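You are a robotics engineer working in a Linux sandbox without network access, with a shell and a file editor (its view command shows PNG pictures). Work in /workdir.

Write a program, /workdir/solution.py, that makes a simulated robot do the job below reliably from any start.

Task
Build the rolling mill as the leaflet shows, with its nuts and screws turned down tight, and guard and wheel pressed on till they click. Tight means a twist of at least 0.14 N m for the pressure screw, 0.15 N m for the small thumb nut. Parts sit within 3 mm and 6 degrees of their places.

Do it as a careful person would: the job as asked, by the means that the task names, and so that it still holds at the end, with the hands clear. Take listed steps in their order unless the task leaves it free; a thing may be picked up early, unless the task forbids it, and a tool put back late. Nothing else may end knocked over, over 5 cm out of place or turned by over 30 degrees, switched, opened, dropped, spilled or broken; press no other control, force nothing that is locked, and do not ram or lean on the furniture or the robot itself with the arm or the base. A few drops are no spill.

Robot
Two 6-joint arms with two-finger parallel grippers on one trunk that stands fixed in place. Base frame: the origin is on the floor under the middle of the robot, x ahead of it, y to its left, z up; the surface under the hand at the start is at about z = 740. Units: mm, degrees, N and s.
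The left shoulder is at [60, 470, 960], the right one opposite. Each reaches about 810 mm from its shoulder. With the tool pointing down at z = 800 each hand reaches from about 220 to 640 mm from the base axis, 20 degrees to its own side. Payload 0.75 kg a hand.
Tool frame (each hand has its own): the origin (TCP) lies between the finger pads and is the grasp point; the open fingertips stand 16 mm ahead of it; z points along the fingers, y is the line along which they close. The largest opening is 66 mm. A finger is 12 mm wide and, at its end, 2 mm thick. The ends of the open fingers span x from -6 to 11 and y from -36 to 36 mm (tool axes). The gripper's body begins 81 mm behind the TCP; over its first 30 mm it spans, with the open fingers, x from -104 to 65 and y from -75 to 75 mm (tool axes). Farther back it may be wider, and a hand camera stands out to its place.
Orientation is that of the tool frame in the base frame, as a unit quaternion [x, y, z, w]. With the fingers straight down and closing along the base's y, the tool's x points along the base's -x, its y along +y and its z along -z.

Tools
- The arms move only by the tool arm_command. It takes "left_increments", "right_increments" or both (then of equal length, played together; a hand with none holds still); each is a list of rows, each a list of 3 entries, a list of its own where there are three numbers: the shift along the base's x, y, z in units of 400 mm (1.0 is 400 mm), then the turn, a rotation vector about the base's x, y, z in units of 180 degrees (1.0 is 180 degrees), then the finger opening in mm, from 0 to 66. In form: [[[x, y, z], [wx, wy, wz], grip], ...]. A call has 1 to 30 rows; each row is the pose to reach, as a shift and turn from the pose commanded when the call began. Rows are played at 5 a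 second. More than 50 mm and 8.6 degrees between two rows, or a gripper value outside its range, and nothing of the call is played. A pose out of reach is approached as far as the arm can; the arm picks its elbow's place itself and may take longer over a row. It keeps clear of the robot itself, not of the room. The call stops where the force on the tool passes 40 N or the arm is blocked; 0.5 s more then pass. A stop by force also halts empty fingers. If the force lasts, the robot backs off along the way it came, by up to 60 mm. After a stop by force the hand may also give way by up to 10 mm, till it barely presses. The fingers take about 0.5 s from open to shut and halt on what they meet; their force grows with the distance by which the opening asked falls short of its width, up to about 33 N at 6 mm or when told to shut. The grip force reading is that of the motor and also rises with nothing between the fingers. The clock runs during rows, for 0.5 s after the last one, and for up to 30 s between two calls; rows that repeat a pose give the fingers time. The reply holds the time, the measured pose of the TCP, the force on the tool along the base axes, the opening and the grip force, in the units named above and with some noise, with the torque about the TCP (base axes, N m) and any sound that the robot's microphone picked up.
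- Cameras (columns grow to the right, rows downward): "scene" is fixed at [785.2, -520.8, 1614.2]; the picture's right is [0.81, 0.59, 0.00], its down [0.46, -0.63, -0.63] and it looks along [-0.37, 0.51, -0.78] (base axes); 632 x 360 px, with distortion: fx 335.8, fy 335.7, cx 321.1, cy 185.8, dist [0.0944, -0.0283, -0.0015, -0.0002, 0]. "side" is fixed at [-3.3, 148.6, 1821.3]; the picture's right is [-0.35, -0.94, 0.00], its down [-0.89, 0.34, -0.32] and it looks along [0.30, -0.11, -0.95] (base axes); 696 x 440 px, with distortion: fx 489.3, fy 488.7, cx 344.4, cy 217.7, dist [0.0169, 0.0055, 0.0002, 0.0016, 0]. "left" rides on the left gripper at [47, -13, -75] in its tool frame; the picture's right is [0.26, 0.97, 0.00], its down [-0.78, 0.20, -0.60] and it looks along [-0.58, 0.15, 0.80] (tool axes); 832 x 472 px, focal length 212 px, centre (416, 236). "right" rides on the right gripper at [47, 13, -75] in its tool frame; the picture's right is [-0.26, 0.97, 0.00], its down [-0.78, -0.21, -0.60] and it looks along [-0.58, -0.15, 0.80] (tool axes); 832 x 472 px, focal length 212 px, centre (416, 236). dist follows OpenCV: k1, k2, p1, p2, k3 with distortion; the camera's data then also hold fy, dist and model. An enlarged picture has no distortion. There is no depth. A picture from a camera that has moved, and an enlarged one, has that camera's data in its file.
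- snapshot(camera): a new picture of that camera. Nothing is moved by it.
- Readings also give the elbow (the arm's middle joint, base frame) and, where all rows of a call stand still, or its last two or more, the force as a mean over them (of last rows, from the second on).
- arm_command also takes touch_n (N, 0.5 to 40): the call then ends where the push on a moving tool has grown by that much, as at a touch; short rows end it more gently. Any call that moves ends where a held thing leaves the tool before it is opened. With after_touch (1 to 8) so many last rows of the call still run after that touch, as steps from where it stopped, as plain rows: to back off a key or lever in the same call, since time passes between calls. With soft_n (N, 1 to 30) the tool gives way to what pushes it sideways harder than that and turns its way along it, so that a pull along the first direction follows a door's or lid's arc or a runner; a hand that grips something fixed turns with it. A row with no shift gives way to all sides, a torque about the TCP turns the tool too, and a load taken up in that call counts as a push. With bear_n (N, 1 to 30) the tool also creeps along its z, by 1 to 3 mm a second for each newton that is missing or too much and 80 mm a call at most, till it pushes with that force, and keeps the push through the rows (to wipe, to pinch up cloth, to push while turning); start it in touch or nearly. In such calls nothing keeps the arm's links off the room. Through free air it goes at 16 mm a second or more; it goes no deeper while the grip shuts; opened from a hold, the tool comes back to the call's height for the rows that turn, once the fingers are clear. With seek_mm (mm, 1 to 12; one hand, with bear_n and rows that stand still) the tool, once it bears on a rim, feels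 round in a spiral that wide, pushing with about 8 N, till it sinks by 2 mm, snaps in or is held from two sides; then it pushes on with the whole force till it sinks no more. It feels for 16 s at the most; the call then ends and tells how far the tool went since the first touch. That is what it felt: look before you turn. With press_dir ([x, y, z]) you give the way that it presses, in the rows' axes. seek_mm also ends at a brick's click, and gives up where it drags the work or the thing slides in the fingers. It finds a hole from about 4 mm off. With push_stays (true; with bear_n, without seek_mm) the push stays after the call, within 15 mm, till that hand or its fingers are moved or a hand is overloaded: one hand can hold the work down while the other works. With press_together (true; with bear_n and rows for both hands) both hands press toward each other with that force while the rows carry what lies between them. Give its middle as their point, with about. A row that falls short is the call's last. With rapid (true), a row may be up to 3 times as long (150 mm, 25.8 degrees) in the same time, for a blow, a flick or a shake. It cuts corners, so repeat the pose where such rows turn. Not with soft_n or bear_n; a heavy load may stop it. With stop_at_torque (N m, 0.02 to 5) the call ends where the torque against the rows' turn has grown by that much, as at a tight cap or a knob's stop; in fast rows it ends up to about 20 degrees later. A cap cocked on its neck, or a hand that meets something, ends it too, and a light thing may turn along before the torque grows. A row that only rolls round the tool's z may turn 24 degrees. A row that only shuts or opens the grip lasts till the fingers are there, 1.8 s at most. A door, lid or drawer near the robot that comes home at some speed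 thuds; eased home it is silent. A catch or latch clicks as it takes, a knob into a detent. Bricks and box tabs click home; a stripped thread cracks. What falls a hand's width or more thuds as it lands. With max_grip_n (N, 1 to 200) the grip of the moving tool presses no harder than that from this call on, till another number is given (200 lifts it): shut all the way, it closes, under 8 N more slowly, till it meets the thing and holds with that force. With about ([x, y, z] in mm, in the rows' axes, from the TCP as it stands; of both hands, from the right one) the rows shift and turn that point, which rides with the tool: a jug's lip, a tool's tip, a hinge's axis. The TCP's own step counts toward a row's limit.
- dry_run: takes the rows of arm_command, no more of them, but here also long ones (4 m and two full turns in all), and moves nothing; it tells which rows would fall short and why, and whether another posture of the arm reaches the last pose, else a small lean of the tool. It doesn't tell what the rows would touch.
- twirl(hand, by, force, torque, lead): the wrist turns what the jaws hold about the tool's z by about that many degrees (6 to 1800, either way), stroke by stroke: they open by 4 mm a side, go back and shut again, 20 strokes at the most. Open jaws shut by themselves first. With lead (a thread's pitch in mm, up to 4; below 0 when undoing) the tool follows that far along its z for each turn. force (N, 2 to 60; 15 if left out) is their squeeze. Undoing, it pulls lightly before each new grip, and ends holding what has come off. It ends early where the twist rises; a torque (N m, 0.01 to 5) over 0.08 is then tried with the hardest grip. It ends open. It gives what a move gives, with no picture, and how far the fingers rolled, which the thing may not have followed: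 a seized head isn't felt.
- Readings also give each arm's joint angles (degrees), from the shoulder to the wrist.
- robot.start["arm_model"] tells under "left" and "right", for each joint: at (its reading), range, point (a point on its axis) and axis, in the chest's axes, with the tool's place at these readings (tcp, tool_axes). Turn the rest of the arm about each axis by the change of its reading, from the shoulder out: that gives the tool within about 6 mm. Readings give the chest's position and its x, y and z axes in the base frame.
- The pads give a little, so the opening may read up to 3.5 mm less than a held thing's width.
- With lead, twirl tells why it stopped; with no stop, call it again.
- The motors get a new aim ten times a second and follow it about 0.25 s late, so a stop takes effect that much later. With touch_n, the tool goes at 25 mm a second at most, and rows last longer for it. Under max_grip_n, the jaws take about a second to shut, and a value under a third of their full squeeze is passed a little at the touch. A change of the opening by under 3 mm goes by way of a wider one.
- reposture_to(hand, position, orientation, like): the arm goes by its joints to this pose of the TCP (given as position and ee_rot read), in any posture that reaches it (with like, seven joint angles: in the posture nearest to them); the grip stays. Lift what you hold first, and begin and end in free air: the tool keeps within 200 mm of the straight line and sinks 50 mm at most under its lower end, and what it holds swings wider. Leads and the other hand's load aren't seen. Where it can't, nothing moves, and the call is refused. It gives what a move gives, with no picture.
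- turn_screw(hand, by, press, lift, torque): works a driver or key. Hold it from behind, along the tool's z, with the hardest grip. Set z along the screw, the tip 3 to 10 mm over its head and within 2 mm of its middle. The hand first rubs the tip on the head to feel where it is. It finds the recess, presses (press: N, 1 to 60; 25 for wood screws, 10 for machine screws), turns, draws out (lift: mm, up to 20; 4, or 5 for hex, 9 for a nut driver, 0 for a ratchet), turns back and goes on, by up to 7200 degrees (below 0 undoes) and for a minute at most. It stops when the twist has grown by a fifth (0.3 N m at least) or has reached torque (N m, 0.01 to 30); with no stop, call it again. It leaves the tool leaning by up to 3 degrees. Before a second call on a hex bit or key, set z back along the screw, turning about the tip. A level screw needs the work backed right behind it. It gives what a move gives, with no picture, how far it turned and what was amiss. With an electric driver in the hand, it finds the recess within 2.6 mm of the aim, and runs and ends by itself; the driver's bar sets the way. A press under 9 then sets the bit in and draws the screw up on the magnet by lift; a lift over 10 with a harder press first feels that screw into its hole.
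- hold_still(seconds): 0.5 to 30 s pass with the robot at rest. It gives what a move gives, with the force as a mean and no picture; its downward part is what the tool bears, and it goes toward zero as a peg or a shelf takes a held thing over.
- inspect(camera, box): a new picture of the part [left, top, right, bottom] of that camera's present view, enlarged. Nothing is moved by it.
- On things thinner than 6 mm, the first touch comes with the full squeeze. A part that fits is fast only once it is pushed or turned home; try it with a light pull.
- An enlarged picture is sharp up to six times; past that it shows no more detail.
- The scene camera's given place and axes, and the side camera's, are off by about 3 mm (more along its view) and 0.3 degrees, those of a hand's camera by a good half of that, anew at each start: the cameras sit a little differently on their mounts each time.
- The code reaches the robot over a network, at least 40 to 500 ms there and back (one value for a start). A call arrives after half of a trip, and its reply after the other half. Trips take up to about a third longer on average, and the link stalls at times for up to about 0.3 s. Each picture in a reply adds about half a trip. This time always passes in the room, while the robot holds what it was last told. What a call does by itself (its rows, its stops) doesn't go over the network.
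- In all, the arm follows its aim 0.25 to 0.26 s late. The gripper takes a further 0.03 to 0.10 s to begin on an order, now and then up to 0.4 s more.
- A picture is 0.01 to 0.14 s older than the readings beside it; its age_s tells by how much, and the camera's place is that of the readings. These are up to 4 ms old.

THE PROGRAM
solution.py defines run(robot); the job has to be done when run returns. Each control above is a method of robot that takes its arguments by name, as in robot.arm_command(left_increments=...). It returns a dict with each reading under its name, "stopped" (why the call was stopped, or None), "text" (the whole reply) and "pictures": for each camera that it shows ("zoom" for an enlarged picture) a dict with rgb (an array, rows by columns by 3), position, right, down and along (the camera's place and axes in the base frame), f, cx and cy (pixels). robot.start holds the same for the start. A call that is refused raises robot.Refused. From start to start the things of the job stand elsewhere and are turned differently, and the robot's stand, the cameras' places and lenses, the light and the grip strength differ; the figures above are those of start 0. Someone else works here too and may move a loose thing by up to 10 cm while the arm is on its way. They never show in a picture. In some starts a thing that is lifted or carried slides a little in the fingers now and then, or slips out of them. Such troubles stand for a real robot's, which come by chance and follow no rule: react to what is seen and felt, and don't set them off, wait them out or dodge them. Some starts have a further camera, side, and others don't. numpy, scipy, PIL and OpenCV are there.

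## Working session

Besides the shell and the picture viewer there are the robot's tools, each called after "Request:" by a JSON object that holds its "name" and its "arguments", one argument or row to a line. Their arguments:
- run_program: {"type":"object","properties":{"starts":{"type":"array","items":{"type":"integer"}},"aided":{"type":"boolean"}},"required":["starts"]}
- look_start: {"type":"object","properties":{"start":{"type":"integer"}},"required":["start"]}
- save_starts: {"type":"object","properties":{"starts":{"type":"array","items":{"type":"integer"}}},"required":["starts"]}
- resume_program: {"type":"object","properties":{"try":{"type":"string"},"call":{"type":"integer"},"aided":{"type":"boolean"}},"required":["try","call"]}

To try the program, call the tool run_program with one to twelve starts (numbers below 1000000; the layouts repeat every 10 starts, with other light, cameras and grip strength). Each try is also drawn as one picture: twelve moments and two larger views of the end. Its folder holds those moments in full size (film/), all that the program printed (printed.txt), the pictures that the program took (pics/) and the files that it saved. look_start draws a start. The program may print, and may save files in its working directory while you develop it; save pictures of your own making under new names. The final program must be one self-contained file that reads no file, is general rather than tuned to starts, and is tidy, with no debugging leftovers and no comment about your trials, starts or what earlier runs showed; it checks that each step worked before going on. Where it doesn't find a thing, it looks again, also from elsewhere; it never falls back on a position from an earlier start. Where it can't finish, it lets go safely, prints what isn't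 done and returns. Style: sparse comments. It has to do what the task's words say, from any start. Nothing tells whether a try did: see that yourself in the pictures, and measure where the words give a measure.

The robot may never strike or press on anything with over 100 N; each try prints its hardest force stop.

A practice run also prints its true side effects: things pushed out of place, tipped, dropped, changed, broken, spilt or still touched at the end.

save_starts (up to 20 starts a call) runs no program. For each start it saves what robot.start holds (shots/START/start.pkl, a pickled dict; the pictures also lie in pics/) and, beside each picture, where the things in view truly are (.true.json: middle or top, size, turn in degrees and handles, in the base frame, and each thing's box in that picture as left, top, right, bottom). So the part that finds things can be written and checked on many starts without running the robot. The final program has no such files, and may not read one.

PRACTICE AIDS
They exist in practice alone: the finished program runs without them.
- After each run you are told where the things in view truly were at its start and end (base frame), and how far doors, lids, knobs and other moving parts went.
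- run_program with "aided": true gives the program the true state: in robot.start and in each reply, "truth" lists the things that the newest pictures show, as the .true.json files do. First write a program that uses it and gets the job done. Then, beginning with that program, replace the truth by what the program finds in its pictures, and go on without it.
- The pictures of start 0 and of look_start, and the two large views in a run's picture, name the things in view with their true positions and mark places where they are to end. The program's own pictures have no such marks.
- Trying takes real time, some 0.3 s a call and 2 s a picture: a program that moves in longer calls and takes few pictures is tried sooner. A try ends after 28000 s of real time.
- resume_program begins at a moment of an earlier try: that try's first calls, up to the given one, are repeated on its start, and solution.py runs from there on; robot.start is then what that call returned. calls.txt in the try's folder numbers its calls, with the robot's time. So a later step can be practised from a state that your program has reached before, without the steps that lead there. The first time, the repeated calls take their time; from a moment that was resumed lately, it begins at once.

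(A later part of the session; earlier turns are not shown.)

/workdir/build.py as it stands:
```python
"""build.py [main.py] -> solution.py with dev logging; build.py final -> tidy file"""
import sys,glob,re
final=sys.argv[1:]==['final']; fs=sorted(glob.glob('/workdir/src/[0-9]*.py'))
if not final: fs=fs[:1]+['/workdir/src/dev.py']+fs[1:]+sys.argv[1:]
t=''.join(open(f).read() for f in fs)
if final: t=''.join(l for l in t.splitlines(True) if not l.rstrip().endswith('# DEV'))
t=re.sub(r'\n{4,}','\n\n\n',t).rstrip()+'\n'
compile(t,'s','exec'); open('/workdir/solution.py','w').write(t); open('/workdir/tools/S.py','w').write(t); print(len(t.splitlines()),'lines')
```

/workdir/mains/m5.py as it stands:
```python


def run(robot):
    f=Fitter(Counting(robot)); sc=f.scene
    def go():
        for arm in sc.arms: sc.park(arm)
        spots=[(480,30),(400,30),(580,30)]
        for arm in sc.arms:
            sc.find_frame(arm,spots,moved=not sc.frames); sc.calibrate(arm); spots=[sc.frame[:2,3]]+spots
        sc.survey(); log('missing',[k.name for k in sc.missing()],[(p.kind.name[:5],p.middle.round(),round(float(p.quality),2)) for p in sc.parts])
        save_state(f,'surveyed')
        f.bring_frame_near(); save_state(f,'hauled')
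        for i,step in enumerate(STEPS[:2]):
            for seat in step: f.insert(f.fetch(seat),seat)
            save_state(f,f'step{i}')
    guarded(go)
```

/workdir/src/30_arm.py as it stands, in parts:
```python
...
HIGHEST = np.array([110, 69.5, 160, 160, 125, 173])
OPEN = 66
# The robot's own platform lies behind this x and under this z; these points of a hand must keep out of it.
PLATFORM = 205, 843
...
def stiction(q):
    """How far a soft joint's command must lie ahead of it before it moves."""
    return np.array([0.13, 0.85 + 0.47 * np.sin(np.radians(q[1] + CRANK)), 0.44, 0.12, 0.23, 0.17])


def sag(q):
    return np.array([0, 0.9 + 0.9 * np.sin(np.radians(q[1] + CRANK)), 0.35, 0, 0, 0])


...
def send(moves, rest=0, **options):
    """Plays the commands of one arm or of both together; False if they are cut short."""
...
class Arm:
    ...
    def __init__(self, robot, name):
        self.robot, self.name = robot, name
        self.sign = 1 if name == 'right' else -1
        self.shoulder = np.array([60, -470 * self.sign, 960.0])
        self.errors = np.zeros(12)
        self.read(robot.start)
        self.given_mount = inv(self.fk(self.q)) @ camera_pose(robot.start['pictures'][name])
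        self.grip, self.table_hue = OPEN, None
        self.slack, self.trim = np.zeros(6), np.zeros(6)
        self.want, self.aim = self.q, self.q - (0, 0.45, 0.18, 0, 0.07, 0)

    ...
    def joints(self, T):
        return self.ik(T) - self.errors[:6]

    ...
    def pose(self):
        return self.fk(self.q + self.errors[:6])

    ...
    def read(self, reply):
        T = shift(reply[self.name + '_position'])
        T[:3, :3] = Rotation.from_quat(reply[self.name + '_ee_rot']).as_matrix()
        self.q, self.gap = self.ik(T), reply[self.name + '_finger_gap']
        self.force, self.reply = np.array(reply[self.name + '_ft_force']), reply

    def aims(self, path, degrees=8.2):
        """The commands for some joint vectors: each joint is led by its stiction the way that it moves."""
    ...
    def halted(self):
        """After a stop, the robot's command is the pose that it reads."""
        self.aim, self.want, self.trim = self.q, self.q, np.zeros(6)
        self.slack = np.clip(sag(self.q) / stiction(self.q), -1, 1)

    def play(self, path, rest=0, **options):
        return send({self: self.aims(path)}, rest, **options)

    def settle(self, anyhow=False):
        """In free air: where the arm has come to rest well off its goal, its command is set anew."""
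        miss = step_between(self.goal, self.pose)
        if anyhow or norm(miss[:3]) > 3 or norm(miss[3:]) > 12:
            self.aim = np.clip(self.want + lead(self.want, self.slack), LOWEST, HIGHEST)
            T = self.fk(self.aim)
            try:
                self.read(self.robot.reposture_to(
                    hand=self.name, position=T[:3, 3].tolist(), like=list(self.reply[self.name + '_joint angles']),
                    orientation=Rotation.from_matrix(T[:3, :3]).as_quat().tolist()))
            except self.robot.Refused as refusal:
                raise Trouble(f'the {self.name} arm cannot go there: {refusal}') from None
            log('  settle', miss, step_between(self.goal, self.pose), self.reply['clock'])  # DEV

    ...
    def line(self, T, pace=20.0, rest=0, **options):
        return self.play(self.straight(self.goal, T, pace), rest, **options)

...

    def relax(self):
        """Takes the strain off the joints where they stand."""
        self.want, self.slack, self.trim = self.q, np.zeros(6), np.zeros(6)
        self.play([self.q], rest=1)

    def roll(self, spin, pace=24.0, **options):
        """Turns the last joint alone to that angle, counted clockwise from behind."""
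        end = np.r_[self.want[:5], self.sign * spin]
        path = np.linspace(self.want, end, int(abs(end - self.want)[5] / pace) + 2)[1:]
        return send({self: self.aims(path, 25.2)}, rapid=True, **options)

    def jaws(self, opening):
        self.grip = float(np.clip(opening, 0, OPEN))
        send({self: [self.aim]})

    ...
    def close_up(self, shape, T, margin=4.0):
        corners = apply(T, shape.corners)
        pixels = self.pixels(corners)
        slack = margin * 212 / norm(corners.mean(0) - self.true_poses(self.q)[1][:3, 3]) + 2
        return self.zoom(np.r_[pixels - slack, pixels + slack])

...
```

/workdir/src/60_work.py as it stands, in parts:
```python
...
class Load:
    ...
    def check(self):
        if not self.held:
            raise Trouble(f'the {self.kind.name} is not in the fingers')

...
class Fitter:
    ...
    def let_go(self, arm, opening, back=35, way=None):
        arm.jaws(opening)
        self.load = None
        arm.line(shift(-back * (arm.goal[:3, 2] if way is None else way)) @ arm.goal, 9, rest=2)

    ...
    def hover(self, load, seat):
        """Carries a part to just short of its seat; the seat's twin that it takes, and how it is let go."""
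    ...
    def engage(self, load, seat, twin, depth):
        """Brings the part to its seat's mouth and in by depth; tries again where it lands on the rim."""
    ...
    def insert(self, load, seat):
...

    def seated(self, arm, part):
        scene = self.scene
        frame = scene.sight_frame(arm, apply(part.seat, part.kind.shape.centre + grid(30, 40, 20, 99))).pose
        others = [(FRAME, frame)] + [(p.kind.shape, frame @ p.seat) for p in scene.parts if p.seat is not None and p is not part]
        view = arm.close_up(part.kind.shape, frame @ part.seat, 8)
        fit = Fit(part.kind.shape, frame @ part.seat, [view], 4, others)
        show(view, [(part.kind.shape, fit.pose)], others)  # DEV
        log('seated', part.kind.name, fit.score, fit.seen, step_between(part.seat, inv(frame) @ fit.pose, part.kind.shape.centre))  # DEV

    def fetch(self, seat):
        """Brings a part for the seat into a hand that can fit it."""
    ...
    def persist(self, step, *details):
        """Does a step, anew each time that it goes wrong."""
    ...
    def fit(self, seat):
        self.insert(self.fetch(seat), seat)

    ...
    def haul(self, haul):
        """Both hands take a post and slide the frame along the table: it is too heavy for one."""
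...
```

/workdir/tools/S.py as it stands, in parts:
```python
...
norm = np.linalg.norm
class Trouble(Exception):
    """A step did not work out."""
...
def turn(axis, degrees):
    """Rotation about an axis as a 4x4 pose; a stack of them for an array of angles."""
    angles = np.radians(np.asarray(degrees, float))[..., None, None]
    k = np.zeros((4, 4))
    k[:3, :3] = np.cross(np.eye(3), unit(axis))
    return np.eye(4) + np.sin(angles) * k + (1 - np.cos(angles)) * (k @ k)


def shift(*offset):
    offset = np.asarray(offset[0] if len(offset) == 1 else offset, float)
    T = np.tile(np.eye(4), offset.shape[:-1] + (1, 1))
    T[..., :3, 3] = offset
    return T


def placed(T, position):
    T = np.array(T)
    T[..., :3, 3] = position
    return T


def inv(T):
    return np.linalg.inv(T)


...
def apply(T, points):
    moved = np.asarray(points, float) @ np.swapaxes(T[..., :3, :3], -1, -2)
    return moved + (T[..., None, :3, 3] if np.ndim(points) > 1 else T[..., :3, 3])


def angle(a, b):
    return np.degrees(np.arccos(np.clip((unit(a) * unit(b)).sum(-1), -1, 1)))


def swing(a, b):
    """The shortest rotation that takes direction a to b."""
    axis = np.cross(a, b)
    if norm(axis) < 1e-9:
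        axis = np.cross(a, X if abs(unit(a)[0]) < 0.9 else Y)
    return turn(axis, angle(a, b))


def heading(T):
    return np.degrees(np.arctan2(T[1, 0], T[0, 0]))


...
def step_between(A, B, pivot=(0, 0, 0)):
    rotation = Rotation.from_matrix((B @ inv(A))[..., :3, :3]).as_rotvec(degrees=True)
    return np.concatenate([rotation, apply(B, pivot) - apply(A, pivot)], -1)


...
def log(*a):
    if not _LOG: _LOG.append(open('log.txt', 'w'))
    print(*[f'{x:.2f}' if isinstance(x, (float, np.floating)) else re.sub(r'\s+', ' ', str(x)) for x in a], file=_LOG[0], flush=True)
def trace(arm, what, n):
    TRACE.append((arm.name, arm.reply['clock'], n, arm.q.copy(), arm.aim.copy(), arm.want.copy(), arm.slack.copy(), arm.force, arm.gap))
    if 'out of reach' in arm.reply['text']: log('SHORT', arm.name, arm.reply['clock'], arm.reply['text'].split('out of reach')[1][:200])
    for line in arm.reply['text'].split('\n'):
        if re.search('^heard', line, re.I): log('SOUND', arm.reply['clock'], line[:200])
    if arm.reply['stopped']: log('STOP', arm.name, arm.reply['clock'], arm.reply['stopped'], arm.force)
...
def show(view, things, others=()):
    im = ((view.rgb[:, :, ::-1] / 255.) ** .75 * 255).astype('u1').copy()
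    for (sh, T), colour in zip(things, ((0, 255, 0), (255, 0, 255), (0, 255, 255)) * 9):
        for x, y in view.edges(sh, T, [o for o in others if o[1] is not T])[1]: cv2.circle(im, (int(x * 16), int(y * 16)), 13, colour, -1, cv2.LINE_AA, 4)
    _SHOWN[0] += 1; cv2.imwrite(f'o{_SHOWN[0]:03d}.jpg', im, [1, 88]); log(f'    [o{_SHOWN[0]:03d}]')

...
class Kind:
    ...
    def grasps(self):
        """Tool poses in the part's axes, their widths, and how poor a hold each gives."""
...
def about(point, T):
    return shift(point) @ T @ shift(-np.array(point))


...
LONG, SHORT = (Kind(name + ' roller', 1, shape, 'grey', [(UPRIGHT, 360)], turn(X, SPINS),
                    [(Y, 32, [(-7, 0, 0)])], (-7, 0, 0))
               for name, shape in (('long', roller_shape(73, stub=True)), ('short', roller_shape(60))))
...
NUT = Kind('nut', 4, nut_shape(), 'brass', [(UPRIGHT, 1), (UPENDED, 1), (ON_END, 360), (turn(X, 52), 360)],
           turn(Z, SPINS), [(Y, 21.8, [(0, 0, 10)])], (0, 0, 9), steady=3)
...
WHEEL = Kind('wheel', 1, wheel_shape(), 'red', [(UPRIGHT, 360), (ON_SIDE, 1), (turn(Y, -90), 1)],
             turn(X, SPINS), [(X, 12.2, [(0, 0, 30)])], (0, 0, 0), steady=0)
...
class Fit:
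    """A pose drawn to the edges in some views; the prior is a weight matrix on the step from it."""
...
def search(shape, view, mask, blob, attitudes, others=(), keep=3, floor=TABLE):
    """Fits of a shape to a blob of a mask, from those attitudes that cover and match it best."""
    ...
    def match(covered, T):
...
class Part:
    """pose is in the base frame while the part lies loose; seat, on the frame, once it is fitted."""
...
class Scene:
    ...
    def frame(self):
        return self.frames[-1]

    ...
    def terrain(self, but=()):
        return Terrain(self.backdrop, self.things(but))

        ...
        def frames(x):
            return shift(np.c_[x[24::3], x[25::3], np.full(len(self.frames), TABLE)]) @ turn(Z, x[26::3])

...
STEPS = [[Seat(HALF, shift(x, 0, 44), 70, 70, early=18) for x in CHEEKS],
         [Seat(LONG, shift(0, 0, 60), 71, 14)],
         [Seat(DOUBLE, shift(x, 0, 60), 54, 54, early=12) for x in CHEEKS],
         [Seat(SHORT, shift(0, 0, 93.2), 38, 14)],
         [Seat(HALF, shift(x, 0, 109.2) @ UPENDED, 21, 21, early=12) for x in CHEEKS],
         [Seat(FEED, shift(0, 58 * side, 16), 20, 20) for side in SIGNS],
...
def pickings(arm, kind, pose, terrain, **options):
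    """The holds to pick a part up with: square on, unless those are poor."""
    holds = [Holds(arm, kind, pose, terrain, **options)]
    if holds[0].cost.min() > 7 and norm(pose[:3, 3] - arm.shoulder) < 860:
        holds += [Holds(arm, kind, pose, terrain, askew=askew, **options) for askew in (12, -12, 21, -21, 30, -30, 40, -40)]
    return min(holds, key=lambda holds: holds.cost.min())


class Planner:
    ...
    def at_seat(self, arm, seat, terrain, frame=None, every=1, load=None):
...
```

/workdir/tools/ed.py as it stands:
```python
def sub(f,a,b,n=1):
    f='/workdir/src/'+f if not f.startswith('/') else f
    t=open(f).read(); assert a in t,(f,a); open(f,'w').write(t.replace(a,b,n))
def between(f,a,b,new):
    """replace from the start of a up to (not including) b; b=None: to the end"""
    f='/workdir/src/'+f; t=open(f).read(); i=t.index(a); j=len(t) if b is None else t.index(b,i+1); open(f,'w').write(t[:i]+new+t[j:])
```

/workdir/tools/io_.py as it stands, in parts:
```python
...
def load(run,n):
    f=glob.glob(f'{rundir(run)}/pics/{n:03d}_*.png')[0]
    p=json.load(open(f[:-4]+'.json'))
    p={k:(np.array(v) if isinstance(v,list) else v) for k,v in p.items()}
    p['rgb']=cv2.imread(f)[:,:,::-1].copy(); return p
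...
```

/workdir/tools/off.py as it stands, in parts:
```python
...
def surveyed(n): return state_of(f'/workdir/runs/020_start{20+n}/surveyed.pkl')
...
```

```bash
cd /workdir && W=170 tools/L 31 | sed -n '/pick right nut/,$p' | tail -52 | sed 's/ off / /; s/ gap / /' 
```

```text
on 357.90 q7 -3.39 21.60 F [ 3.2 4.5 10.9] T [-0.38 0.26 0.02] [-0.91 -0.01 8.9 ] lag 0.21
fwd 0 360.30 q7 164.91 21.30 F [-2.6 -4.7 2.1] T [ 0.17 -0.01 0.01] [-1. 1.4 7.92] lag 0.09
fwd 1 371.80 q7 164.78 21.30 F [ -6.3 -11.8 -0.4] T [0.11 0.12 0.04] [-1.08 1.12 12.03] lag 0.22
fwd 2 381.20 q7 164.81 0.00 F [-1.4 -3.9 0.9] T [-0.12 0.09 0. ] [ 0.04 0.55 19.54] lag 0.19
fwd 3 390.80 q7 164.72 0.00 F [ -6.7 -10.9 -5.1] T [ 0.38 -0.13 -0.01] [ 0.55 -0.44 22.95] lag 0.28
fwd 4 400.40 q7 165.21 0.00 F [ -5.7 -11.9 -4.2] T [ 0.33 -0.19 0.01] [ 1.67 -1.52 26.86] lag -0.21
fwd 5 409.80 q7 164.83 0.00 F [-1.8 -4.7 -0.9] T [ 0. -0.06 0. ] [ 2.68 -2.61 31.47] lag 0.17
fwd 6 419.20 q7 164.86 0.00 F [-2.1 -4.5 -2.2] T [ 0.08 0.06 -0.03] [ 4.19 -3.69 35.28] lag 0.14
fwd 7 428.80 q7 164.96 0.00 F [-3.1 -5.9 -2.1] T [-0.17 0.05 0.02] [ 5. -4.78 39.19] lag 0.04
fwd 8 438.20 q7 164.77 0.00 F [ -4.7 -10.1 -5.1] T [ 0.37 -0.15 0.01] [ 6.41 -5.46 43.6 ] lag 0.23
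fwd 9 447.60 q7 164.64 0.00 F [-3.7 -6.8 -2.9] T [ 0.16 -0.05 -0.03] [ 7.42 -6.35 47.91] lag 0.36
fwd 10 456.90 q7 164.63 0.00 F [-5.4 -9.7 -3.3] T [ 0.16 -0.07 0.01] [ 8.83 -7.44 52.02] lag 0.37
fwd 11 466.40 q7 164.87 0.00 F [ -7.2 -13.9 -3.2] T [ 0.32 -0.2 0.03] [ 9.75 -8.52 58.03] lag 0.13
fwd 12 475.80 q7 164.46 0.00 F [ -7. -11.5 -5.7] T [ 0.31 -0.2 0.05] [10.66 -9.2 62.54] lag 0.54
fwd 13 484.90 q7 164.88 0.00 F [ -5.8 -12.1 -4.8] T [ 0.33 -0.31 0.08] [ 11.46 -10.39 65.55] lag 0.12
fwd 14 494.30 q7 164.56 0.00 F [ -6.4 -13. -5.6] T [ 0.4 -0.11 0.01] [ 12.37 -11.57 69.96] lag 0.44
fwd 15 503.70 q7 164.44 0.00 F [ -7.1 -12.2 -5.5] T [ 0.31 -0.24 0.08] [ 12.88 -12.25 75.07] lag 0.56
opened 511.20 q7 -165.21 31.90 F [ 0.8 0.7 -0.5] T [-0.06 0. 0.03] [ 14.19 -12.43 82.88] lag 0.00
back 513.30 q7 -100.63 31.90 F [-4.6 -8.9 -4. ] T [ 0.27 -0.18 0.03] [ 13.29 -12.03 82.67] lag 0.63
 nut 0.33 [-1.01 11.85 9.15] [ 10.53 -22.87 93.33]
shut 514.70 q7 -100.29 0.00 F [1.1 0.3 0.6] T [-0.08 0.01 0.02] [ 13.39 -11.93 82.77] lag 0.29
 more 516.00 q7 -99.28 0.00 F [-0.6 -1.2 -1.5] T [ 0.07 -0.06 0.03] [ 13.39 -11.93 82.86] lag 0.28
 more 517.20 q7 -98.16 0.00 F [1.7 3. 1.1] T [-0.21 0.09 0.06] [ 13.39 -11.93 82.86] lag 0.16
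 more 518.50 q7 -97.42 0.00 F [-1.8 -3. -2.3] T [ 0.17 -0.1 0.07] [ 13.5 -11.93 82.97] lag 0.42
 more 519.80 q7 -96.25 0.00 F [-2.5 -4.2 -2. ] T [ 0.18 -0.13 0.05] [ 13.5 -11.93 83.07] lag 0.25
 more 521.00 q7 -95.21 0.00 F [-1.4 -3.6 -1.9] T [ 0.2 -0.09 0.03] [ 13.5 -11.93 83.17] lag 0.21
 more 522.30 q7 -94.41 0.00 F [ 0.6 -0.1 0.9] T [-0.07 -0.02 0.03] [ 13.6 -11.93 83.16] lag 0.41
 more 523.60 q7 -93.15 0.00 F [0.9 0.9 0.2] T [-0.02 0. 0. ] [ 13.6 -11.93 83.16] lag 0.15
back 525.50 q7 -100.14 31.90 F [0.6 1.6 0.1] T [-0.13 -0.03 -0.05] [ 13.5 -11.93 83.16] lag 0.14
 nut 0.29 [-2.14 10.28 10.97] [ 9.9 -21.33 91.66]
shut 526.90 q7 -100.14 0.00 F [ 0.7 0.7 -0.2] T [-0.05 0.04 -0.02] [ 13.5 -11.93 83.06] lag 0.14
 more 528.10 q7 -97.32 0.00 F [ -5.5 -11.7 -5.4] T [ 0.27 -0.17 0.06] [ 13.8 -12.63 83.76] lag 0.32
 more 529.40 q7 -94.29 0.00 F [0.4 1.3 0.4] T [-0.38 0.1 -0.03] [ 13.8 -12.33 83.76] lag 0.29
 more 530.70 q7 -91.38 0.00 F [ 5.7 11. 4.4] T [-0.39 0.09 -0.01] [ 14.1 -11.63 83.56] lag 0.38
 more 531.90 q7 -88.42 0.00 F [1.4 3.3 1.4] T [-0.21 0.12 0.03] [ 13.9 -11.63 83.56] lag 0.42
 more 533.20 q7 -85.32 0.00 F [2. 2.7 0.4] T [-0.21 0.08 0.01] [ 13.7 -11.63 83.56] lag 0.32
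 more 534.50 q7 -82.38 0.00 F [1.2 2.7 1.6] T [-0.21 0.04 0.01] [ 14.1 -11.93 83.56] lag 0.38
 more 535.80 q7 -79.52 0.00 F [ 5.3 11.6 4.7] T [-0.39 0.14 -0.01] [ 14.29 -11.43 83.26] lag 0.52
back 537.70 q7 -99.75 31.90 F [3. 5.6 0.7] T [0.09 0.06 0. ] [ 14.29 -12.33 82.96] lag -0.25
 nut 0.32 [-2.97 8.92 12.66] [ 10.27 -19.97 89.64]
shut 539.00 q7 -100.30 0.00 F [1. 3.3 1.7] T [-0.11 0.06 -0.06] [ 14.29 -12.53 82.87] lag 0.30
 more 540.70 q7 -90.28 0.00 F [-2. -3.2 -1.2] T [ 0.18 -0.18 0.03] [ 14.19 -12.63 82.96] lag 0.28
 more 542.40 q7 -80.25 0.00 F [-0.6 -0.8 -0.9] T [ 0.12 -0.09 0.05] [ 13.99 -12.54 83.06] lag 0.25
 more 544.00 q7 -70.57 0.00 F [-0.9 -1.4 -1. ] T [ 0.07 -0.09 0.03] [ 13.89 -12.44 83.16] lag 0.57
 more 545.70 q7 -60.55 0.00 F [1.3 1.7 0.6] T [-0.07 0.1 -0.01] [ 13.79 -12.34 83.16] lag 0.55
 more 547.40 q7 -50.37 0.00 F [-1.8 -3.3 -2.3] T [ 0.15 -0.14 0.06] [ 13.79 -11.94 83.16] lag 0.37
 more 549.10 q7 -40.48 0.00 F [ 5.4 10.8 2.1] T [-0.36 0.12 0.03] [ 13.89 -11.94 80.96] lag 0.48
 more 550.70 q7 -30.48 0.00 F [ 0. 0.6 -0.9] T [ 0.18 -0.18 0.05] [ 14.09 -11.74 80.86] lag 0.48
 nut 0.41 [ 5.57 5.51 11.03] [ 13.55 -20.44 89.74]
twirl 556.20 q7 -60.28 0.00 F [ -4.8 -10.5 -5.9] T [ 0.32 -0.18 0.05] [ 13.69 -12.54 81.96] lag 0.28
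fingers rolled: 0.0 strokes: 0 stopped: the jaws are shut, and hold nothing
SAVED end clock 557.50 call 347
```

```bash
cd /workdir && cat > tools/tr.py <<'EOF'
import sys,pickle,glob,numpy as np
np.set_printoptions(linewidth=200,suppress=True,precision=2)
d=glob.glob(f'/workdir/runs/{int(sys.argv[1].split(":")[0]):03d}_start{sys.argv[1].split(":")[1] if ":" in sys.argv[1] else "*"}')[0]
for name,t,n,q,aim,want,slack,F,gap in pickle.load(open(d+'/trace.pkl','rb')):
    if float(sys.argv[2])<=t<=float(sys.argv[3]): print(name[0],t,n,'q',q,'q-aim',q-aim,F,gap)
EOF
python3 tools/tr.py 31 356 392; echo; python3 tools/tr.py 30 457 481
```

```text
r 356.2 2 q [61.48 31.44 73.95  1.02 74.73 -3.37] q-aim [-0.56 -0.06 -0.35  0.64  0.54 -0.57] [1.7 2.6 4.3] 22.0
r 357.9 5 q [61.58 31.74 74.88  1.02 73.49 -3.39] q-aim [-0.46 -0.23 -0.18  0.64  0.54 -0.59] [ 3.2  4.5 10.9] 21.6
r 360.3 8 q [ 62.03  32.11  74.43   0.1   73.67 164.91] q-aim [-0.01  0.14 -0.63 -0.28  0.72 -0.47] [-2.6 -4.7  2.1] 21.3
r 361.6 1 q [ 62.08  32.2   73.9   -0.4   74.45 165.42] q-aim [ 0.05  1.26 -0.19 -0.5   0.78  0.51] [-5.7 -9.6 -5. ] 32.3
r 365.2 14 q [  61.9    32.24   73.22   -0.09   75.35 -164.84] q-aim [-0.12  1.3  -0.87 -0.19  1.68  0.33] [ -5.7 -10.   -2.1] 32.3
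r 366.3 1 q [  62.     32.19   73.26   -0.     75.28 -165.03] q-aim [-0.02  1.25 -0.82 -0.1   1.61  0.14] [-3.9 -8.  -0.2] 21.3
r 371.8 14 q [ 62.19  31.93  73.92  -0.34  74.54 164.78] q-aim [ 0.16  0.99 -0.16 -0.44  0.87 -0.39] [ -6.3 -11.8  -0.4] 21.3
r 373.2 1 q [ 62.18  31.84  73.07  -0.73  75.77 165.12] q-aim [-0.01  1.07 -0.5  -0.38  1.23  0.33] [ -6.  -12.   -3.7] 32.3
r 376.6 14 q [  61.99   31.91   72.82   -0.35   76.13 -164.44] q-aim [-0.2   1.14 -0.75 -0.01  1.59  0.73] [-1.8 -3.5 -0.1] 32.3
r 377.7 1 q [  62.03   31.87   72.85   -0.43   76.05 -165.05] q-aim [-0.16  1.1  -0.72 -0.09  1.51  0.12] [-3.8 -7.1 -1.7] 0.0
r 381.2 14 q [ 62.25  31.49  73.2   -0.87  75.67 164.81] q-aim [ 0.06  0.72 -0.37 -0.53  1.14 -0.36] [-1.4 -3.9  0.9] 0.0
r 382.6 1 q [ 62.25  31.55  72.23  -1.26  77.14 165.13] q-aim [-0.01  1.22 -0.62 -0.39  1.47  0.32] [ -5.8 -11.4  -4.5] 31.9
r 386.0 14 q [  62.11   31.5    72.23   -1.01   77.06 -164.43] q-aim [-0.14  1.17 -0.62 -0.14  1.39  0.74] [-0.5 -1.6  0.3] 31.9
r 387.3 1 q [  62.08   31.45   72.28   -0.92   76.97 -165.09] q-aim [-0.17  1.12 -0.57 -0.05  1.3   0.08] [-0.6 -2.9 -1.3] 0.0
r 390.8 14 q [ 62.32  31.49  72.54  -1.31  76.77 164.72] q-aim [ 0.07  1.16 -0.31 -0.44  1.1  -0.45] [ -6.7 -10.9  -5.1] 0.0

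r 457.5 5 q [61.69 31.78 75.03  0.86 73.26 -3.24] q-aim [-0.    0.22 -0.1  -0.02  0.47 -0.18] [ 4.3  7.6 12.9] 21.3
r 459.8 8 q [ 61.76  31.81  75.01   0.77  72.86 164.52] q-aim [ 0.07  0.26 -0.11 -0.11  0.07 -0.64] [3.3 7.3 9.2] 21.3
r 461.1 1 q [ 61.74  31.82  75.05   0.77  72.82 164.75] q-aim [-0.02  0.82  0.39 -0.   -0.04  0.23] [-5.  -7.8 -1.9] 32.3
r 464.8 15 q [  61.68   31.83   75.02    0.71   72.9  -164.43] q-aim [-0.08  0.83  0.36 -0.06  0.04  0.74] [1.1 1.8 1.8] 32.3
r 466.5 1 q [  61.76   31.87   74.97    0.62   72.98 -164.94] q-aim [ 0.    0.87  0.31 -0.15  0.12  0.23] [-4.7 -9.1  0.5] 21.3
r 470.4 16 q [ 61.72  31.91  75.09   0.82  72.8  164.31] q-aim [-0.03  0.91  0.43  0.05 -0.06 -0.86] [0.2 1.6 0.9] 21.3
r 471.8 1 q [ 61.74  31.95  75.02   0.77  72.71 164.59] q-aim [ 0.02  0.86  0.29 -0.05 -0.09  0.28] [-3.5 -7.6 -1.2] 32.3
r 475.4 15 q [  61.73   31.96   75.09    0.71   72.7  -164.28] q-aim [ 0.01  0.87  0.35 -0.11 -0.1   0.89] [-0.5 -0.2  1.6] 32.3
r 476.8 1 q [  61.73   31.94   75.14    0.71   72.67 -164.99] q-aim [ 0.01  0.85  0.4  -0.11 -0.13  0.18] [-5.4 -9.3 -0.3] 21.3
r 480.6 16 q [ 61.74  32.04  75.12   0.82  72.63 164.73] q-aim [ 0.02  0.94  0.38  0.   -0.17 -0.44] [-1.  -1.   0.5] 21.3
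```

```bash
cd /workdir && python3 - <<'EOF'
import sys; sys.path.insert(0,'tools')
from ed import *
sub('30_arm.py','''        """In free air: where the arm has come to rest well off its goal, its command is set anew."""
        miss = step_between(self.goal, self.pose)
        if anyhow or norm(miss[:3]) > 3 or norm(miss[3:]) > 12:''','''        """In free air: where the arm has come to rest farther off than friction explains, its command is set anew."""
        miss = abs(self.q - self.aim - sag(self.q)) - stiction(self.q)
        if anyhow or (miss > (0.25, 0.7, 0.5, 0.4, 0.6, 0.7)).any():''')
sub('60_work.py','''    def seated(self, arm, part):''','''    def screw_on(self, load, seat):
        """Starts the thread about the part's own axis, then winds it down with the wrist, grip after grip."""
        arm, part = load.arm, load.part
        twin, opening, _ = self.hover(load, seat)
        tool, way = self.engage(load, seat, twin, 5)
        def say(what): log('  ', what, arm.reply['clock'], 'q7', arm.q[5], 'gap', arm.gap, 'F', arm.force, 'T', arm.reply[arm.name + '_torque'][2], 'off', step_between(tool, arm.pose)[3:], 'lag', (arm.want - arm.q)[5])  # DEV
        knob = apply(load.hold, seat.kind.pinches[0][2][0])
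        axis = apply(tool, knob)
        stroke = np.linspace(0, SPIN - arm.sign * arm.want[5], 16)[1:]
        arm.play(arm.joints(shift(np.outer(stroke / 360, way)) @ about(axis, turn(way, stroke)) @ arm.goal), rest=1)
        say('started')  # DEV
        load.check()
        square = placed(swing(tool[:3, 2], way) @ tool, axis) @ shift(-np.clip(knob[0], -0.7, 0.7), -knob[1], -10)
        height = seat.entry - 4
        self.load, part.seat, part.quality = None, seat.pose @ twin, 2
        for _ in range(int(seat.entry) + 6):
            arm.jaws(opening)
            arm.roll(-SPIN, shift(-way * max(height, 0)) @ square)
            arm.jaws(0)
            height -= 1.1
            done = arm.roll(SPIN, shift(-way * max(height, 0)) @ square, stop_at_torque=0.1)
            say(f'stroke {height:.1f}')  # DEV
            if not done:
                break
        return square, opening, say

    def seated(self, arm, part):''')
between('30_arm.py','    def roll(','    def jaws','''    def roll(self, spin, T, pace=24.0, **options):
        """Goes to T but for the last joint, which turns to that angle, counted clockwise from behind."""
        end = np.r_[self.joints(T)[:5], self.sign * spin]
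        path = np.linspace(self.want, end, int(abs(end - self.want)[5] / pace) + 2)[1:]
        return send({self: self.aims(path, 25.2)}, rapid=True, **options)

''')
sub('30_arm.py','OPEN = 66\n','OPEN, SPIN = 66, 165\n')
EOF
cat > /tmp/x.txt <<'EOF'
f.persist(f.fit,STEPS[7][1])
seat=STEPS[8][2]; load=f.fetch(seat); arm=load.arm
square,opening,say=f.screw_on(load,seat)
def look():
    v=arm.close_up(NUT.shape,load.pose,7); fit=Fit(NUT.shape,load.pose,[v],4); show(v,[(NUT.shape,fit.pose)])
    log('   nut',fit.score,(inv(v.tool)@fit.pose)[:3,3],step_between(sc.frame@seat.pose,fit.pose)[3:])
for k in range(3):
    arm.jaws(32); arm.roll(-100,square); say('back'); look(); arm.jaws(0); say('shut')
    for a in range(7):
        done=arm.roll(-100+(a+1)*(1,3,10)[k],square,4,rest=2); say('  more')
arm.jaws(32); arm.roll(-60,square); look(); arm.read(f.robot.twirl(hand=arm.name,by=90,force=15,torque=0.2,lead=1.2)); say('twirl'); log(' '.join(l for l in arm.reply['text'].split('\n') if not re.match('(left|right)[_ ]|chest|clock',l)))
arm.halted(); arm.line(shift(0,0,50)@arm.goal)
EOF
tools/R 024_start25/hauled "$(cat /tmp/x.txt)"
```

```text
2116 lines
resume call 196
```

Request:
{"name": "resume_program", "arguments": {
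  "try": "024_start25",
  "call": 196
}}

```text
start 25: the program ran to its end; ended at 583 s after 189 calls; force stops 0; side effects: none; picture: runs/032_start25/film.png
truly, at the start (base frame, mm): mill frame middle [427.0, 41.0, 810.0], turned 98.0 degrees; long roller middle [459.0, 260.0, 773.0], turned 0.0 degrees; short roller middle [522.0, 274.0, 773.0], turned 0.0 degrees; half bearing middle [277.0, -68.0, 748.0], turned -101.0 degrees; double bearing middle [475.0, 407.0, 752.0], turned 64.0 degrees; half bearing middle [393.0, 330.0, 757.0], turned -90.0 degrees; feed table middle [634.0, -247.0, 773.0], turned 8.0 degrees; cheek yoke middle [310.0, -437.0, 749.0], turned -64.0 degrees; half bearing middle [406.0, 423.0, 748.0], turned -173.0 degrees; double bearing middle [562.0, 79.0, 756.0], turned -101.0 degrees; half bearing middle [321.0, 330.0, 757.0], turned -90.0 degrees; feed table middle [423.0, -287.0, 782.0], turned 162.0 degrees; cheek yoke middle [400.0, -113.0, 749.0], turned -84.0 degrees; pressure screw middle [551.0, -98.0, 770.0], turned 50.0 degrees; small thumb nut middle [685.0, -350.0, 747.0], turned 14.0 degrees; small thumb nut middle [272.0, -119.0, 747.0], turned 1.0 degrees
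truly, at the end (base frame, mm): mill frame middle [322.0, 5.0, 810.0], turned 98.0 degrees; long roller middle [459.0, 260.0, 773.0], turned 0.0 degrees; short roller middle [522.0, 274.0, 773.0], turned 0.0 degrees; half bearing middle [498.0, -533.0, 748.0], turned -91.0 degrees; double bearing middle [475.0, 407.0, 752.0], turned 64.0 degrees; half bearing middle [393.0, 330.0, 757.0], turned -90.0 degrees; feed table middle [634.0, -247.0, 773.0], turned 8.0 degrees; cheek yoke middle [310.0, -437.0, 749.0], turned -64.0 degrees; half bearing middle [406.0, 423.0, 748.0], turned -173.0 degrees; double bearing middle [562.0, 79.0, 756.0], turned -101.0 degrees; half bearing middle [321.0, 330.0, 757.0], turned -90.0 degrees; feed table middle [423.0, -287.0, 782.0], turned 162.0 degrees; cheek yoke middle [325.0, -28.0, 863.0], turned 98.0 degrees; pressure screw middle [551.0, -98.0, 770.0], turned 50.0 degrees; small thumb nut middle [685.0, -350.0, 747.0], turned 14.0 degrees; small thumb nut middle [272.0, -119.0, 747.0], turned 1.0 degrees
```

```bash
cd /workdir && W=170 tools/L 32 | grep settle;  W=170 tools/L 32 | sed -n '/pick right nut/,$p' | tail -48 | sed 's/ off / /; s/ gap / /' 
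```

```text
 settle [ 0.01 0.87 0.39 0.04 -0.22 0.06] [ 0.32 -0.23 -0.07 0.78 1.43 0.36] 294.60
 settle [-0.03 0.29 0.05 -0.1 -0.03 0.12] [ 0.01 0.37 -0.16 -1.17 0.37 -0.53] 357.40
pick right nut [ 408.95 -487.57 750.09] cost 0.00 1.27 0.00 tilt 2.24 open 33.80 21.80 askew 0
 held nut 0.85 0.78 [ 0.1 0.04 0.05 0.14 0.85 -0.28] 22.00
 engage nut before [-0.06 -0.15 0.07 0.07 1.1 16.56] in 3.43 of 5 [-0.12 -0.05 0.08 -1.39 0.16 9.57] [ 2.9 7. 12. ]
  started 458.80 q7 164.94 21.80 F [ -6.8 -13.5 -1.4] T 0.02 [-1.1 0.6 8.67] lag 0.35
  stroke 7.9 469.10 q7 164.16 21.30 F [ 3. 10.9 0.1] T 0.02 [-0.7 1.6 12.96] lag 0.84
  stroke 6.8 479.40 q7 164.16 21.30 F [1.5 6. 3.2] T 0.00 [-0.8 1.7 12.26] lag 0.84
  stroke 5.7 488.80 q7 164.12 21.30 F [-3.6 -2.1 2.3] T -0.02 [-0.8 1.7 10.36] lag 0.88
  stroke 4.6 498.20 q7 163.97 21.30 F [-5.4 -4. 1.6] T 0.00 [-1.41 0.89 7.27] lag 1.03
  stroke 3.5 507.80 q7 164.00 21.30 F [-1.9 1.4 3.3] T 0.01 [-1.32 0.38 3.57] lag 1.00
  stroke 2.4 517.40 q7 163.99 21.30 F [-3.5 -2. 1.3] T 0.06 [-1.12 0.37 1.77] lag 1.01
STOP right 524.10 stopped in row 3 (right hand): the torque grew by the amount asked; the commanded pose is now the measured one [ 2.2 4.4 -4.8]
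  stroke 1.3 524.10 q7 -150.62 20.70 F [ 2.2 4.4 -4.8] T -0.17 [3.47 2.57 1.76] lag 0.00
  back 527.30 q7 -102.41 31.50 F [ 1.3 1.2 -6.8] T -0.04 [-4.51 -2.72 1.89] lag 2.41
 nut 0.30 [-3.62 -3.97 25.92] [-6.79 3.03 -6.6 ]
  shut 528.60 q7 -102.22 21.60 F [ 5.8 11.3 -1.8] T -0.02 [-4.41 -0.41 2.58] lag 2.22
   more 529.90 q7 -101.41 21.60 F [ 0.6 -1.1 -8.4] T 0.04 [-4.51 -0.51 2.68] lag 2.41
   more 531.10 q7 -100.57 21.60 F [ 4. 7. -6.2] T 0.13 [-4.61 -0.41 2.68] lag 2.57
   more 532.40 q7 -99.52 21.60 F [-0.4 0.2 -7.6] T 0.12 [-4.61 -0.31 2.88] lag 2.52
   more 533.70 q7 -98.71 21.60 F [ 3.4 8.2 -5.8] T 0.16 [-4.71 -0.31 2.88] lag 2.71
   more 535.00 q7 -97.89 21.60 F [-0.7 -0.7 -8. ] T 0.15 [-4.71 -0.21 3.08] lag 2.89
   more 536.20 q7 -96.94 21.60 F [ 4.5 9.8 -3.9] T 0.21 [-4.81 -0.21 3.08] lag 2.94
   more 537.50 q7 -96.23 21.60 F [ 4.2 10.8 -3.7] T 0.19 [-5.01 -0.31 3.18] lag 3.23
  back 539.40 q7 -102.19 32.60 F [ 2.6 6.2 -3.7] T -0.05 [-5.2 -1.61 3.48] lag 2.19
 nut 0.39 [-11.01 -1.67 30.44] [-15.21 3.91 -9.55]
  shut 540.80 q7 -102.20 21.60 F [ 4.3 9.7 -2.5] T 0.03 [-5.1 -0.51 3.78] lag 2.20
   more 542.00 q7 -99.97 21.60 F [ 8.4 16.6 -0.3] T 0.12 [-5.3 -0.21 3.78] lag 2.97
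   more 543.30 q7 -97.03 21.60 F [ 0. 1.8 -5.9] T 0.19 [-5.6 -0.21 3.98] lag 3.03
   more 544.60 q7 -94.21 21.60 F [ 1.7 4. -5.5] T 0.28 [-5.8 0.09 4.08] lag 3.21
   more 545.90 q7 -91.28 21.60 F [ 1.6 5. -3.8] T 0.28 [-5.9 0.19 4.08] lag 3.28
   more 547.10 q7 -88.46 21.60 F [ 6.2 13.3 -1.9] T 0.32 [-5.9 0.39 4.18] lag 3.46
   more 548.40 q7 -85.49 21.80 F [ 5.6 12.4 -2.2] T 0.30 [-5.91 0.69 4.28] lag 3.49
   more 549.70 q7 -82.04 22.00 F [ 5.5 12.7 -1.7] T 0.26 [-5.9 1.1 4.58] lag 3.04
  back 551.60 q7 -101.61 31.90 F [ 3.4 8.2 -3.8] T 0.00 [-4.8 -1.51 4.89] lag 1.61
 nut 0.33 [-7.31 1.36 30.34] [-11.69 -0.14 -7.98]
  shut 552.90 q7 -102.08 21.80 F [ 5.1 11.3 0.5] T -0.01 [-4.9 -0.8 5.19] lag 2.08
   more 554.60 q7 -92.78 21.60 F [ 1.3 5.9 -3.9] T 0.18 [-5.8 -0. 5.28] lag 2.78
   more 556.30 q7 -83.09 21.80 F [ 2. 6.2 -2.7] T 0.26 [-6.4 1.2 5.48] lag 3.09
   more 557.90 q7 -72.59 22.00 F [-1.5 0.1 -5.3] T 0.16 [-5.8 1.71 6.58] lag 2.59
   more 559.60 q7 -62.63 21.60 F [ 2.9 7. -2.7] T 0.15 [-4.2 1.1 6.58] lag 2.63
   more 561.30 q7 -53.16 21.80 F [ 3.3 6. -2.2] T 0.26 [-2.8 0.1 6.59] lag 3.16
   more 563.00 q7 -42.85 22.00 F [ 0.7 -2.4 -4.4] T 0.11 [-1.9 -1.4 6.89] lag 2.85
   more 564.60 q7 -32.55 21.30 F [ 3.9 5. -3.4] T 0.13 [-1.8 -2.6 7.39] lag 2.55
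 nut 0.67 [-3.05 -3.1 15.04] [-2.4 3.63 9.77]
  twirl 582.10 q7 -17.48 35.00 F [-1.9 -4.7 -0.3] T -0.05 [-2.29 -3.71 7.89] lag -42.52
fingers rolled: 45.0 strokes: 2 stopped: the twist at the wrist rose to the torque asked for
SAVED end clock 583.30 call 385
```

```bash
cd /workdir && python3 - <<'EOF'
import sys; sys.path.insert(0,'tools')
from ed import *
between('60_work.py',"        height = seat.entry - 4\n","    def seated(",'''        if (tool[:3, 3] - arm.pose[:3, 3]) @ way > seat.entry - 2:
            raise Trouble(f'the {seat.kind.name} does not take its thread')
        height, snug = seat.entry - 4, False
        for _ in range(int(seat.entry) + 6):
            arm.jaws(opening)
            if snug:
                arm.settle(anyhow=True)
            arm.roll(-SPIN, shift(-way * height) @ square)
            arm.jaws(0)
            load.check()
            if snug and self.tighten(arm):
                break
            height = max(height - 1.1, 0)
            snug = not arm.roll(SPIN, shift(-way * height) @ square, stop_at_torque=0.1)
            say(f'stroke {height:.1f}')  # DEV
        else:
            raise Trouble(f'the {seat.kind.name} does not get tight')
        self.let_go(arm, opening, 40, way)
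        part.seat, part.quality = seat.pose @ twin, 2
        arm.jaws(OPEN)
        self.seated(arm, part)

    def tighten(self, arm):
        """Turns on slowly, for a quarter turn at most; True once the twist is well over that asked for."""
        twists, T = [], arm.goal
        for spin in np.arange(7, 92, 7) - SPIN:
            arm.roll(spin, T, 3, rest=2)
            twists.append(-arm.torque @ T[:3, 2])
            if len(twists) > 1 and min(twists[-2:]) > 0.2 and max(twists) > 0.24:
                break
        log('   twists', np.array(twists))  # DEV
        return max(twists) > 0.22

''')
sub('30_arm.py',"""        self.force, self.reply = np.array(reply[self.name + '_ft_force']), reply
""","""        self.force, self.torque = np.array([reply[self.name + '_ft_force'], reply[self.name + '_torque']])
        self.reply = reply
""")
EOF
python3 build.py mains/m5.py; cat > tools/t16.py <<'EOF'
from off import *
import time
np.set_printoptions(linewidth=250,suppress=True,precision=1)
for n in map(int,sys.argv[1:] or range(10)):
    S.log=lambda *a:None; f=surveyed(n); sc=f.scene; pl=f.planner
    h=pl.haul()
    if h is not None: sc.frames.append(h.end); sc.parts=[p for p in sc.parts if p not in h.in_way]
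    print(n,sc.frame[:2,3],round(heading(sc.frame)),end=' ')
    w=[p for p in sc.parts if p.kind is WHEEL][0]
    print('wheel',w.middle,round(heading(w.pose)),'pick',[round(float(pickings(a,WHEEL,w.pose,sc.terrain([w])).cost.min()),1) for a in sc.arms])
    out=[]
    for step in STEPS:
        for seat in step:
            t=sc.terrain()
            out.append(seat.kind.name[:5]+' '+'/'.join('%.0f'%(pl.at_seat(a,seat,t).cost+seat.kind.grasps[2]).min() for a in sc.arms))
            p=Part(seat.kind,sc.frame@seat.pose,2,types.SimpleNamespace(pose=shift(0,0,0))); p.seat=seat.pose
            sc.parts.append(p)
            if seat.kind in (LONG,SHORT): sc.parts=[q for q in sc.parts if q.kind is not seat.kind or q is p]
    print('   ',', '.join(out).replace('inf','-'))
EOF
cd tools; time python3 t16.py
```

```text
2135 lines
0 [352.  26.] 100 wheel [ 575.9 -302.3  794.2] -90 pick [inf, 0.0]
    half  2/1, half  1/1, long  3/3, doubl 1/1, doubl 1/1, short 1/1, half  3/3, half  3/3, feed  1/1, feed  2/-, guard 11/1, yoke 1/1, yoke 1/1, nut 1/-, nut 1/-, nut 2/1, nut -/3, press 1/-, press -/2, wheel 3/7
1 [352.  13.] -105 wheel [ 567.3 -312.2  794.1] 90 pick [inf, 0.0]
    half  2/2, half  2/-, long  3/3, doubl 1/1, doubl 1/4, short 1/1, half  3/3, half  3/6, feed  4/5, feed  1/1, guard 1/-, yoke 1/1, yoke 1/5, nut -/1, nut 2/1, nut 1/-, nut 1/-, press -/1, press 1/-, wheel 5/3
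2 [365.  13.] -109 wheel [ 566.5 -309.8  794.1] 90 pick [inf, 0.0]
    half  2/2, half  2/-, long  3/3, doubl 1/1, doubl 1/-, short 1/1, half  3/3, half  3/-, feed  3/4, feed  1/1, guard 1/-, yoke 1/1, yoke 1/-, nut -/1, nut 2/1, nut 2/-, nut 1/-, press -/1, press 1/-, wheel 5/4
3 [391.   0.] 90 wheel [ 616.2 -357.7  795.2] -90 pick [inf, 0.0]
    half  1/1, half  1/1, long  3/2, doubl 1/1, doubl 1/1, short 1/1, half  3/3, half  3/3, feed  1/1, feed  -/-, guard -/1, yoke 1/1, yoke 2/1, nut 1/-, nut 2/-, nut -/1, nut -/2, press 1/-, press -/1, wheel 4/-
4 [352. -78.] -103 wheel [ 569.6 -402.   795.2] -90 pick [inf, 0.0]
    half  2/2, half  2/2, long  3/3, doubl 2/1, doubl 1/1, short 1/1, half  3/3, half  3/3, feed  -/2, feed  1/1, guard 1/4, yoke 2/1, yoke 1/1, nut -/1, nut -/1, nut -/1, nut 3/1, press -/1, press -/1, wheel -/3
5 [313.  13.] 98 wheel [ 517.4 -356.9  793.8] -90 pick [inf, 0.0]
    half  2/4, half  3/3, long  3/3, doubl 1/1, doubl 1/1, short 1/1, half  3/3, half  3/3, feed  1/1, feed  2/3, guard 8/1, yoke 1/1, yoke 1/1, nut 1/3, nut 1/-, nut 2/1, nut -/1, press 1/-, press -/1, wheel 3/6
6 [339. -65.] 90 wheel [ 568.  -402.5  794.1] -90 pick [inf, 0.0]
    half  1/1, half  -/2, long  9/3, doubl 1/1, doubl 5/1, short 1/1, half  3/3, half  6/3, feed  1/1, feed  -/2, guard -/2, yoke 1/1, yoke 5/1, nut 1/1, nut -/2, nut -/1, nut -/1, press 4/1, press -/1, wheel 5/5
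7 [339.  39.] -93 wheel [ 521.3 -254.6  794.5] -90 pick [inf, 0.0]
    half  1/2, half  2/3, long  3/3, doubl 1/1, doubl 1/3, short 1/1, half  3/3, half  3/4, feed  2/-, feed  1/1, guard 1/-, yoke 1/1, yoke 1/3, nut 3/2, nut 1/1, nut 1/-, nut 1/-, press 2/1, press 1/-, wheel 5/5
8 [378.  13.] -103 wheel [ 570.  -303.3  794.5] 90 pick [inf, 0.0]
    half  1/1, half  2/-, long  3/3, doubl 1/1, doubl 1/4, short 1/1, half  3/3, half  3/6, feed  4/-, feed  1/1, guard 1/-, yoke 1/1, yoke 1/5, nut -/2, nut 3/1, nut 2/-, nut 1/-, press -/1, press 1/-, wheel 3/4
9 [417. 117.] 123 wheel [ 616.9 -256.6  794.4] -89 pick [inf, 0.0]
    half  2/1, half  2/2, long  3/4, doubl 1/1, doubl 1/1, short 1/1, half  3/3, half  3/3, feed  1/1, feed  1/-, guard 11/10, yoke 1/2, yoke 1/2, nut 1/-, nut 1/-, nut 1/-, nut 2/-, press 1/-, press 2/-, wheel 3/4
real	0m35.099s
user	0m34.927s
sys	0m0.567s
```

```bash
cd /workdir
python3 - <<'EOF'
import sys; sys.path.insert(0,'tools')
from ed import *
sub('30_arm.py',"""        self.reply = reply
""","""        self.reply = reply
        self.clicked |= bool(re.search('heard:.*(snap|click)', reply['text']))
""")
sub('30_arm.py',"""        self.errors = np.zeros(12)
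""","""        self.errors, self.clicked = np.zeros(12), False
""")
sub('30_arm.py',"""    def relax(self):""","""    def press(self, way, reach):
        """Bears on, harder step by step, till something clicks."""
        for _ in range(0, reach, 2):
            if self.clicked or not self.line(shift(2 * way) @ self.goal, 2.1, rest=1):
                break
            log('    press', step_between(self.goal, self.pose), self.force, self.gap)  # DEV
        return self.clicked

    def relax(self):""")
EOF
cat > /tmp/x.txt <<'EOF'
for seat in STEPS[0]+STEPS[1]+STEPS[2]: f.persist(f.fit,seat)
seat=STEPS[10][0]; load=f.fetch(seat); arm=load.arm
twin,opening,early=f.hover(load,seat); log('q',arm.q,'tilt',angle(arm.pose[:3,2],-Z),'hold',load.hold[:3,3])
tool,way=f.engage(load,seat,twin,8)
arm.line(tool,3,rest=2); log('at',step_between(tool,arm.pose),arm.force,arm.clicked)
arm.press(way,14); log('pressed',step_between(tool,arm.pose),arm.force,arm.clicked)
arm.line(tool,3,rest=2)
f.let_go(arm,opening,60); load.part.seat=seat.pose@twin; arm.jaws(OPEN); f.seated(arm,load.part)
EOF
tools/R 024_start25/hauled "$(cat /tmp/x.txt)"
```

```text
2133 lines
resume call 196  File "<stdin>", line 10
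    sub('30_arm.py',"""    def relax(self):""","""    def press(self, way, reach):
                                               ^^^^^^^^^^^^^^^^^^^^^^^^^^^^^^^^^^^
SyntaxError: invalid syntax. Perhaps you forgot a comma?
```

Request:
{"name": "resume_program", "arguments": {
  "try": "024_start25",
  "call": 196
}}

```text
start 25: the program ran to its end; ended at 629 s after 246 calls; force stops 0; side effects: hand wheel is still touched; picture: runs/033_start25/film.png
truly, at the start (base frame, mm): mill frame middle [427.0, 41.0, 810.0], turned 98.0 degrees; long roller middle [459.0, 260.0, 773.0], turned 0.0 degrees; short roller middle [522.0, 274.0, 773.0], turned 0.0 degrees; half bearing middle [277.0, -68.0, 748.0], turned -101.0 degrees; double bearing middle [475.0, 407.0, 752.0], turned 64.0 degrees; half bearing middle [393.0, 330.0, 757.0], turned -90.0 degrees; feed table middle [634.0, -247.0, 773.0], turned 8.0 degrees; cheek yoke middle [310.0, -437.0, 749.0], turned -64.0 degrees; half bearing middle [406.0, 423.0, 748.0], turned -173.0 degrees; double bearing middle [562.0, 79.0, 756.0], turned -101.0 degrees; half bearing middle [321.0, 330.0, 757.0], turned -90.0 degrees; feed table middle [423.0, -287.0, 782.0], turned 162.0 degrees; cheek yoke middle [400.0, -113.0, 749.0], turned -84.0 degrees; pressure screw middle [551.0, -98.0, 770.0], turned 50.0 degrees; small thumb nut middle [685.0, -350.0, 747.0], turned 14.0 degrees; small thumb nut middle [272.0, -119.0, 747.0], turned 1.0 degrees
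truly, at the end (base frame, mm): mill frame middle [323.0, 6.0, 810.0], turned 97.0 degrees; long roller middle [322.0, 24.0, 800.0], turned -174.0 degrees; short roller middle [522.0, 274.0, 773.0], turned 0.0 degrees; half bearing middle [327.0, -28.0, 792.0], turned -83.0 degrees; double bearing middle [327.0, -27.0, 816.0], turned -84.0 degrees; half bearing middle [393.0, 330.0, 757.0], turned -90.0 degrees; feed table middle [634.0, -247.0, 773.0], turned 8.0 degrees; cheek yoke middle [310.0, -437.0, 749.0], turned -64.0 degrees; half bearing middle [317.0, 63.0, 792.0], turned 97.0 degrees; double bearing middle [317.0, 63.0, 816.0], turned -84.0 degrees; half bearing middle [321.0, 330.0, 757.0], turned -90.0 degrees; feed table middle [423.0, -287.0, 782.0], turned 162.0 degrees; cheek yoke middle [400.0, -113.0, 749.0], turned -84.0 degrees; pressure screw middle [551.0, -98.0, 770.0], turned 50.0 degrees; small thumb nut middle [685.0, -350.0, 747.0], turned 14.0 degrees; small thumb nut middle [272.0, -119.0, 747.0], turned 1.0 degrees
'at',step_between(tool,arm.pose),arm.force,arm.clicked)
                                                                            ^^^^^^^^^^^
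AttributeError: 'Arm' object has no attribute 'clicked'
```

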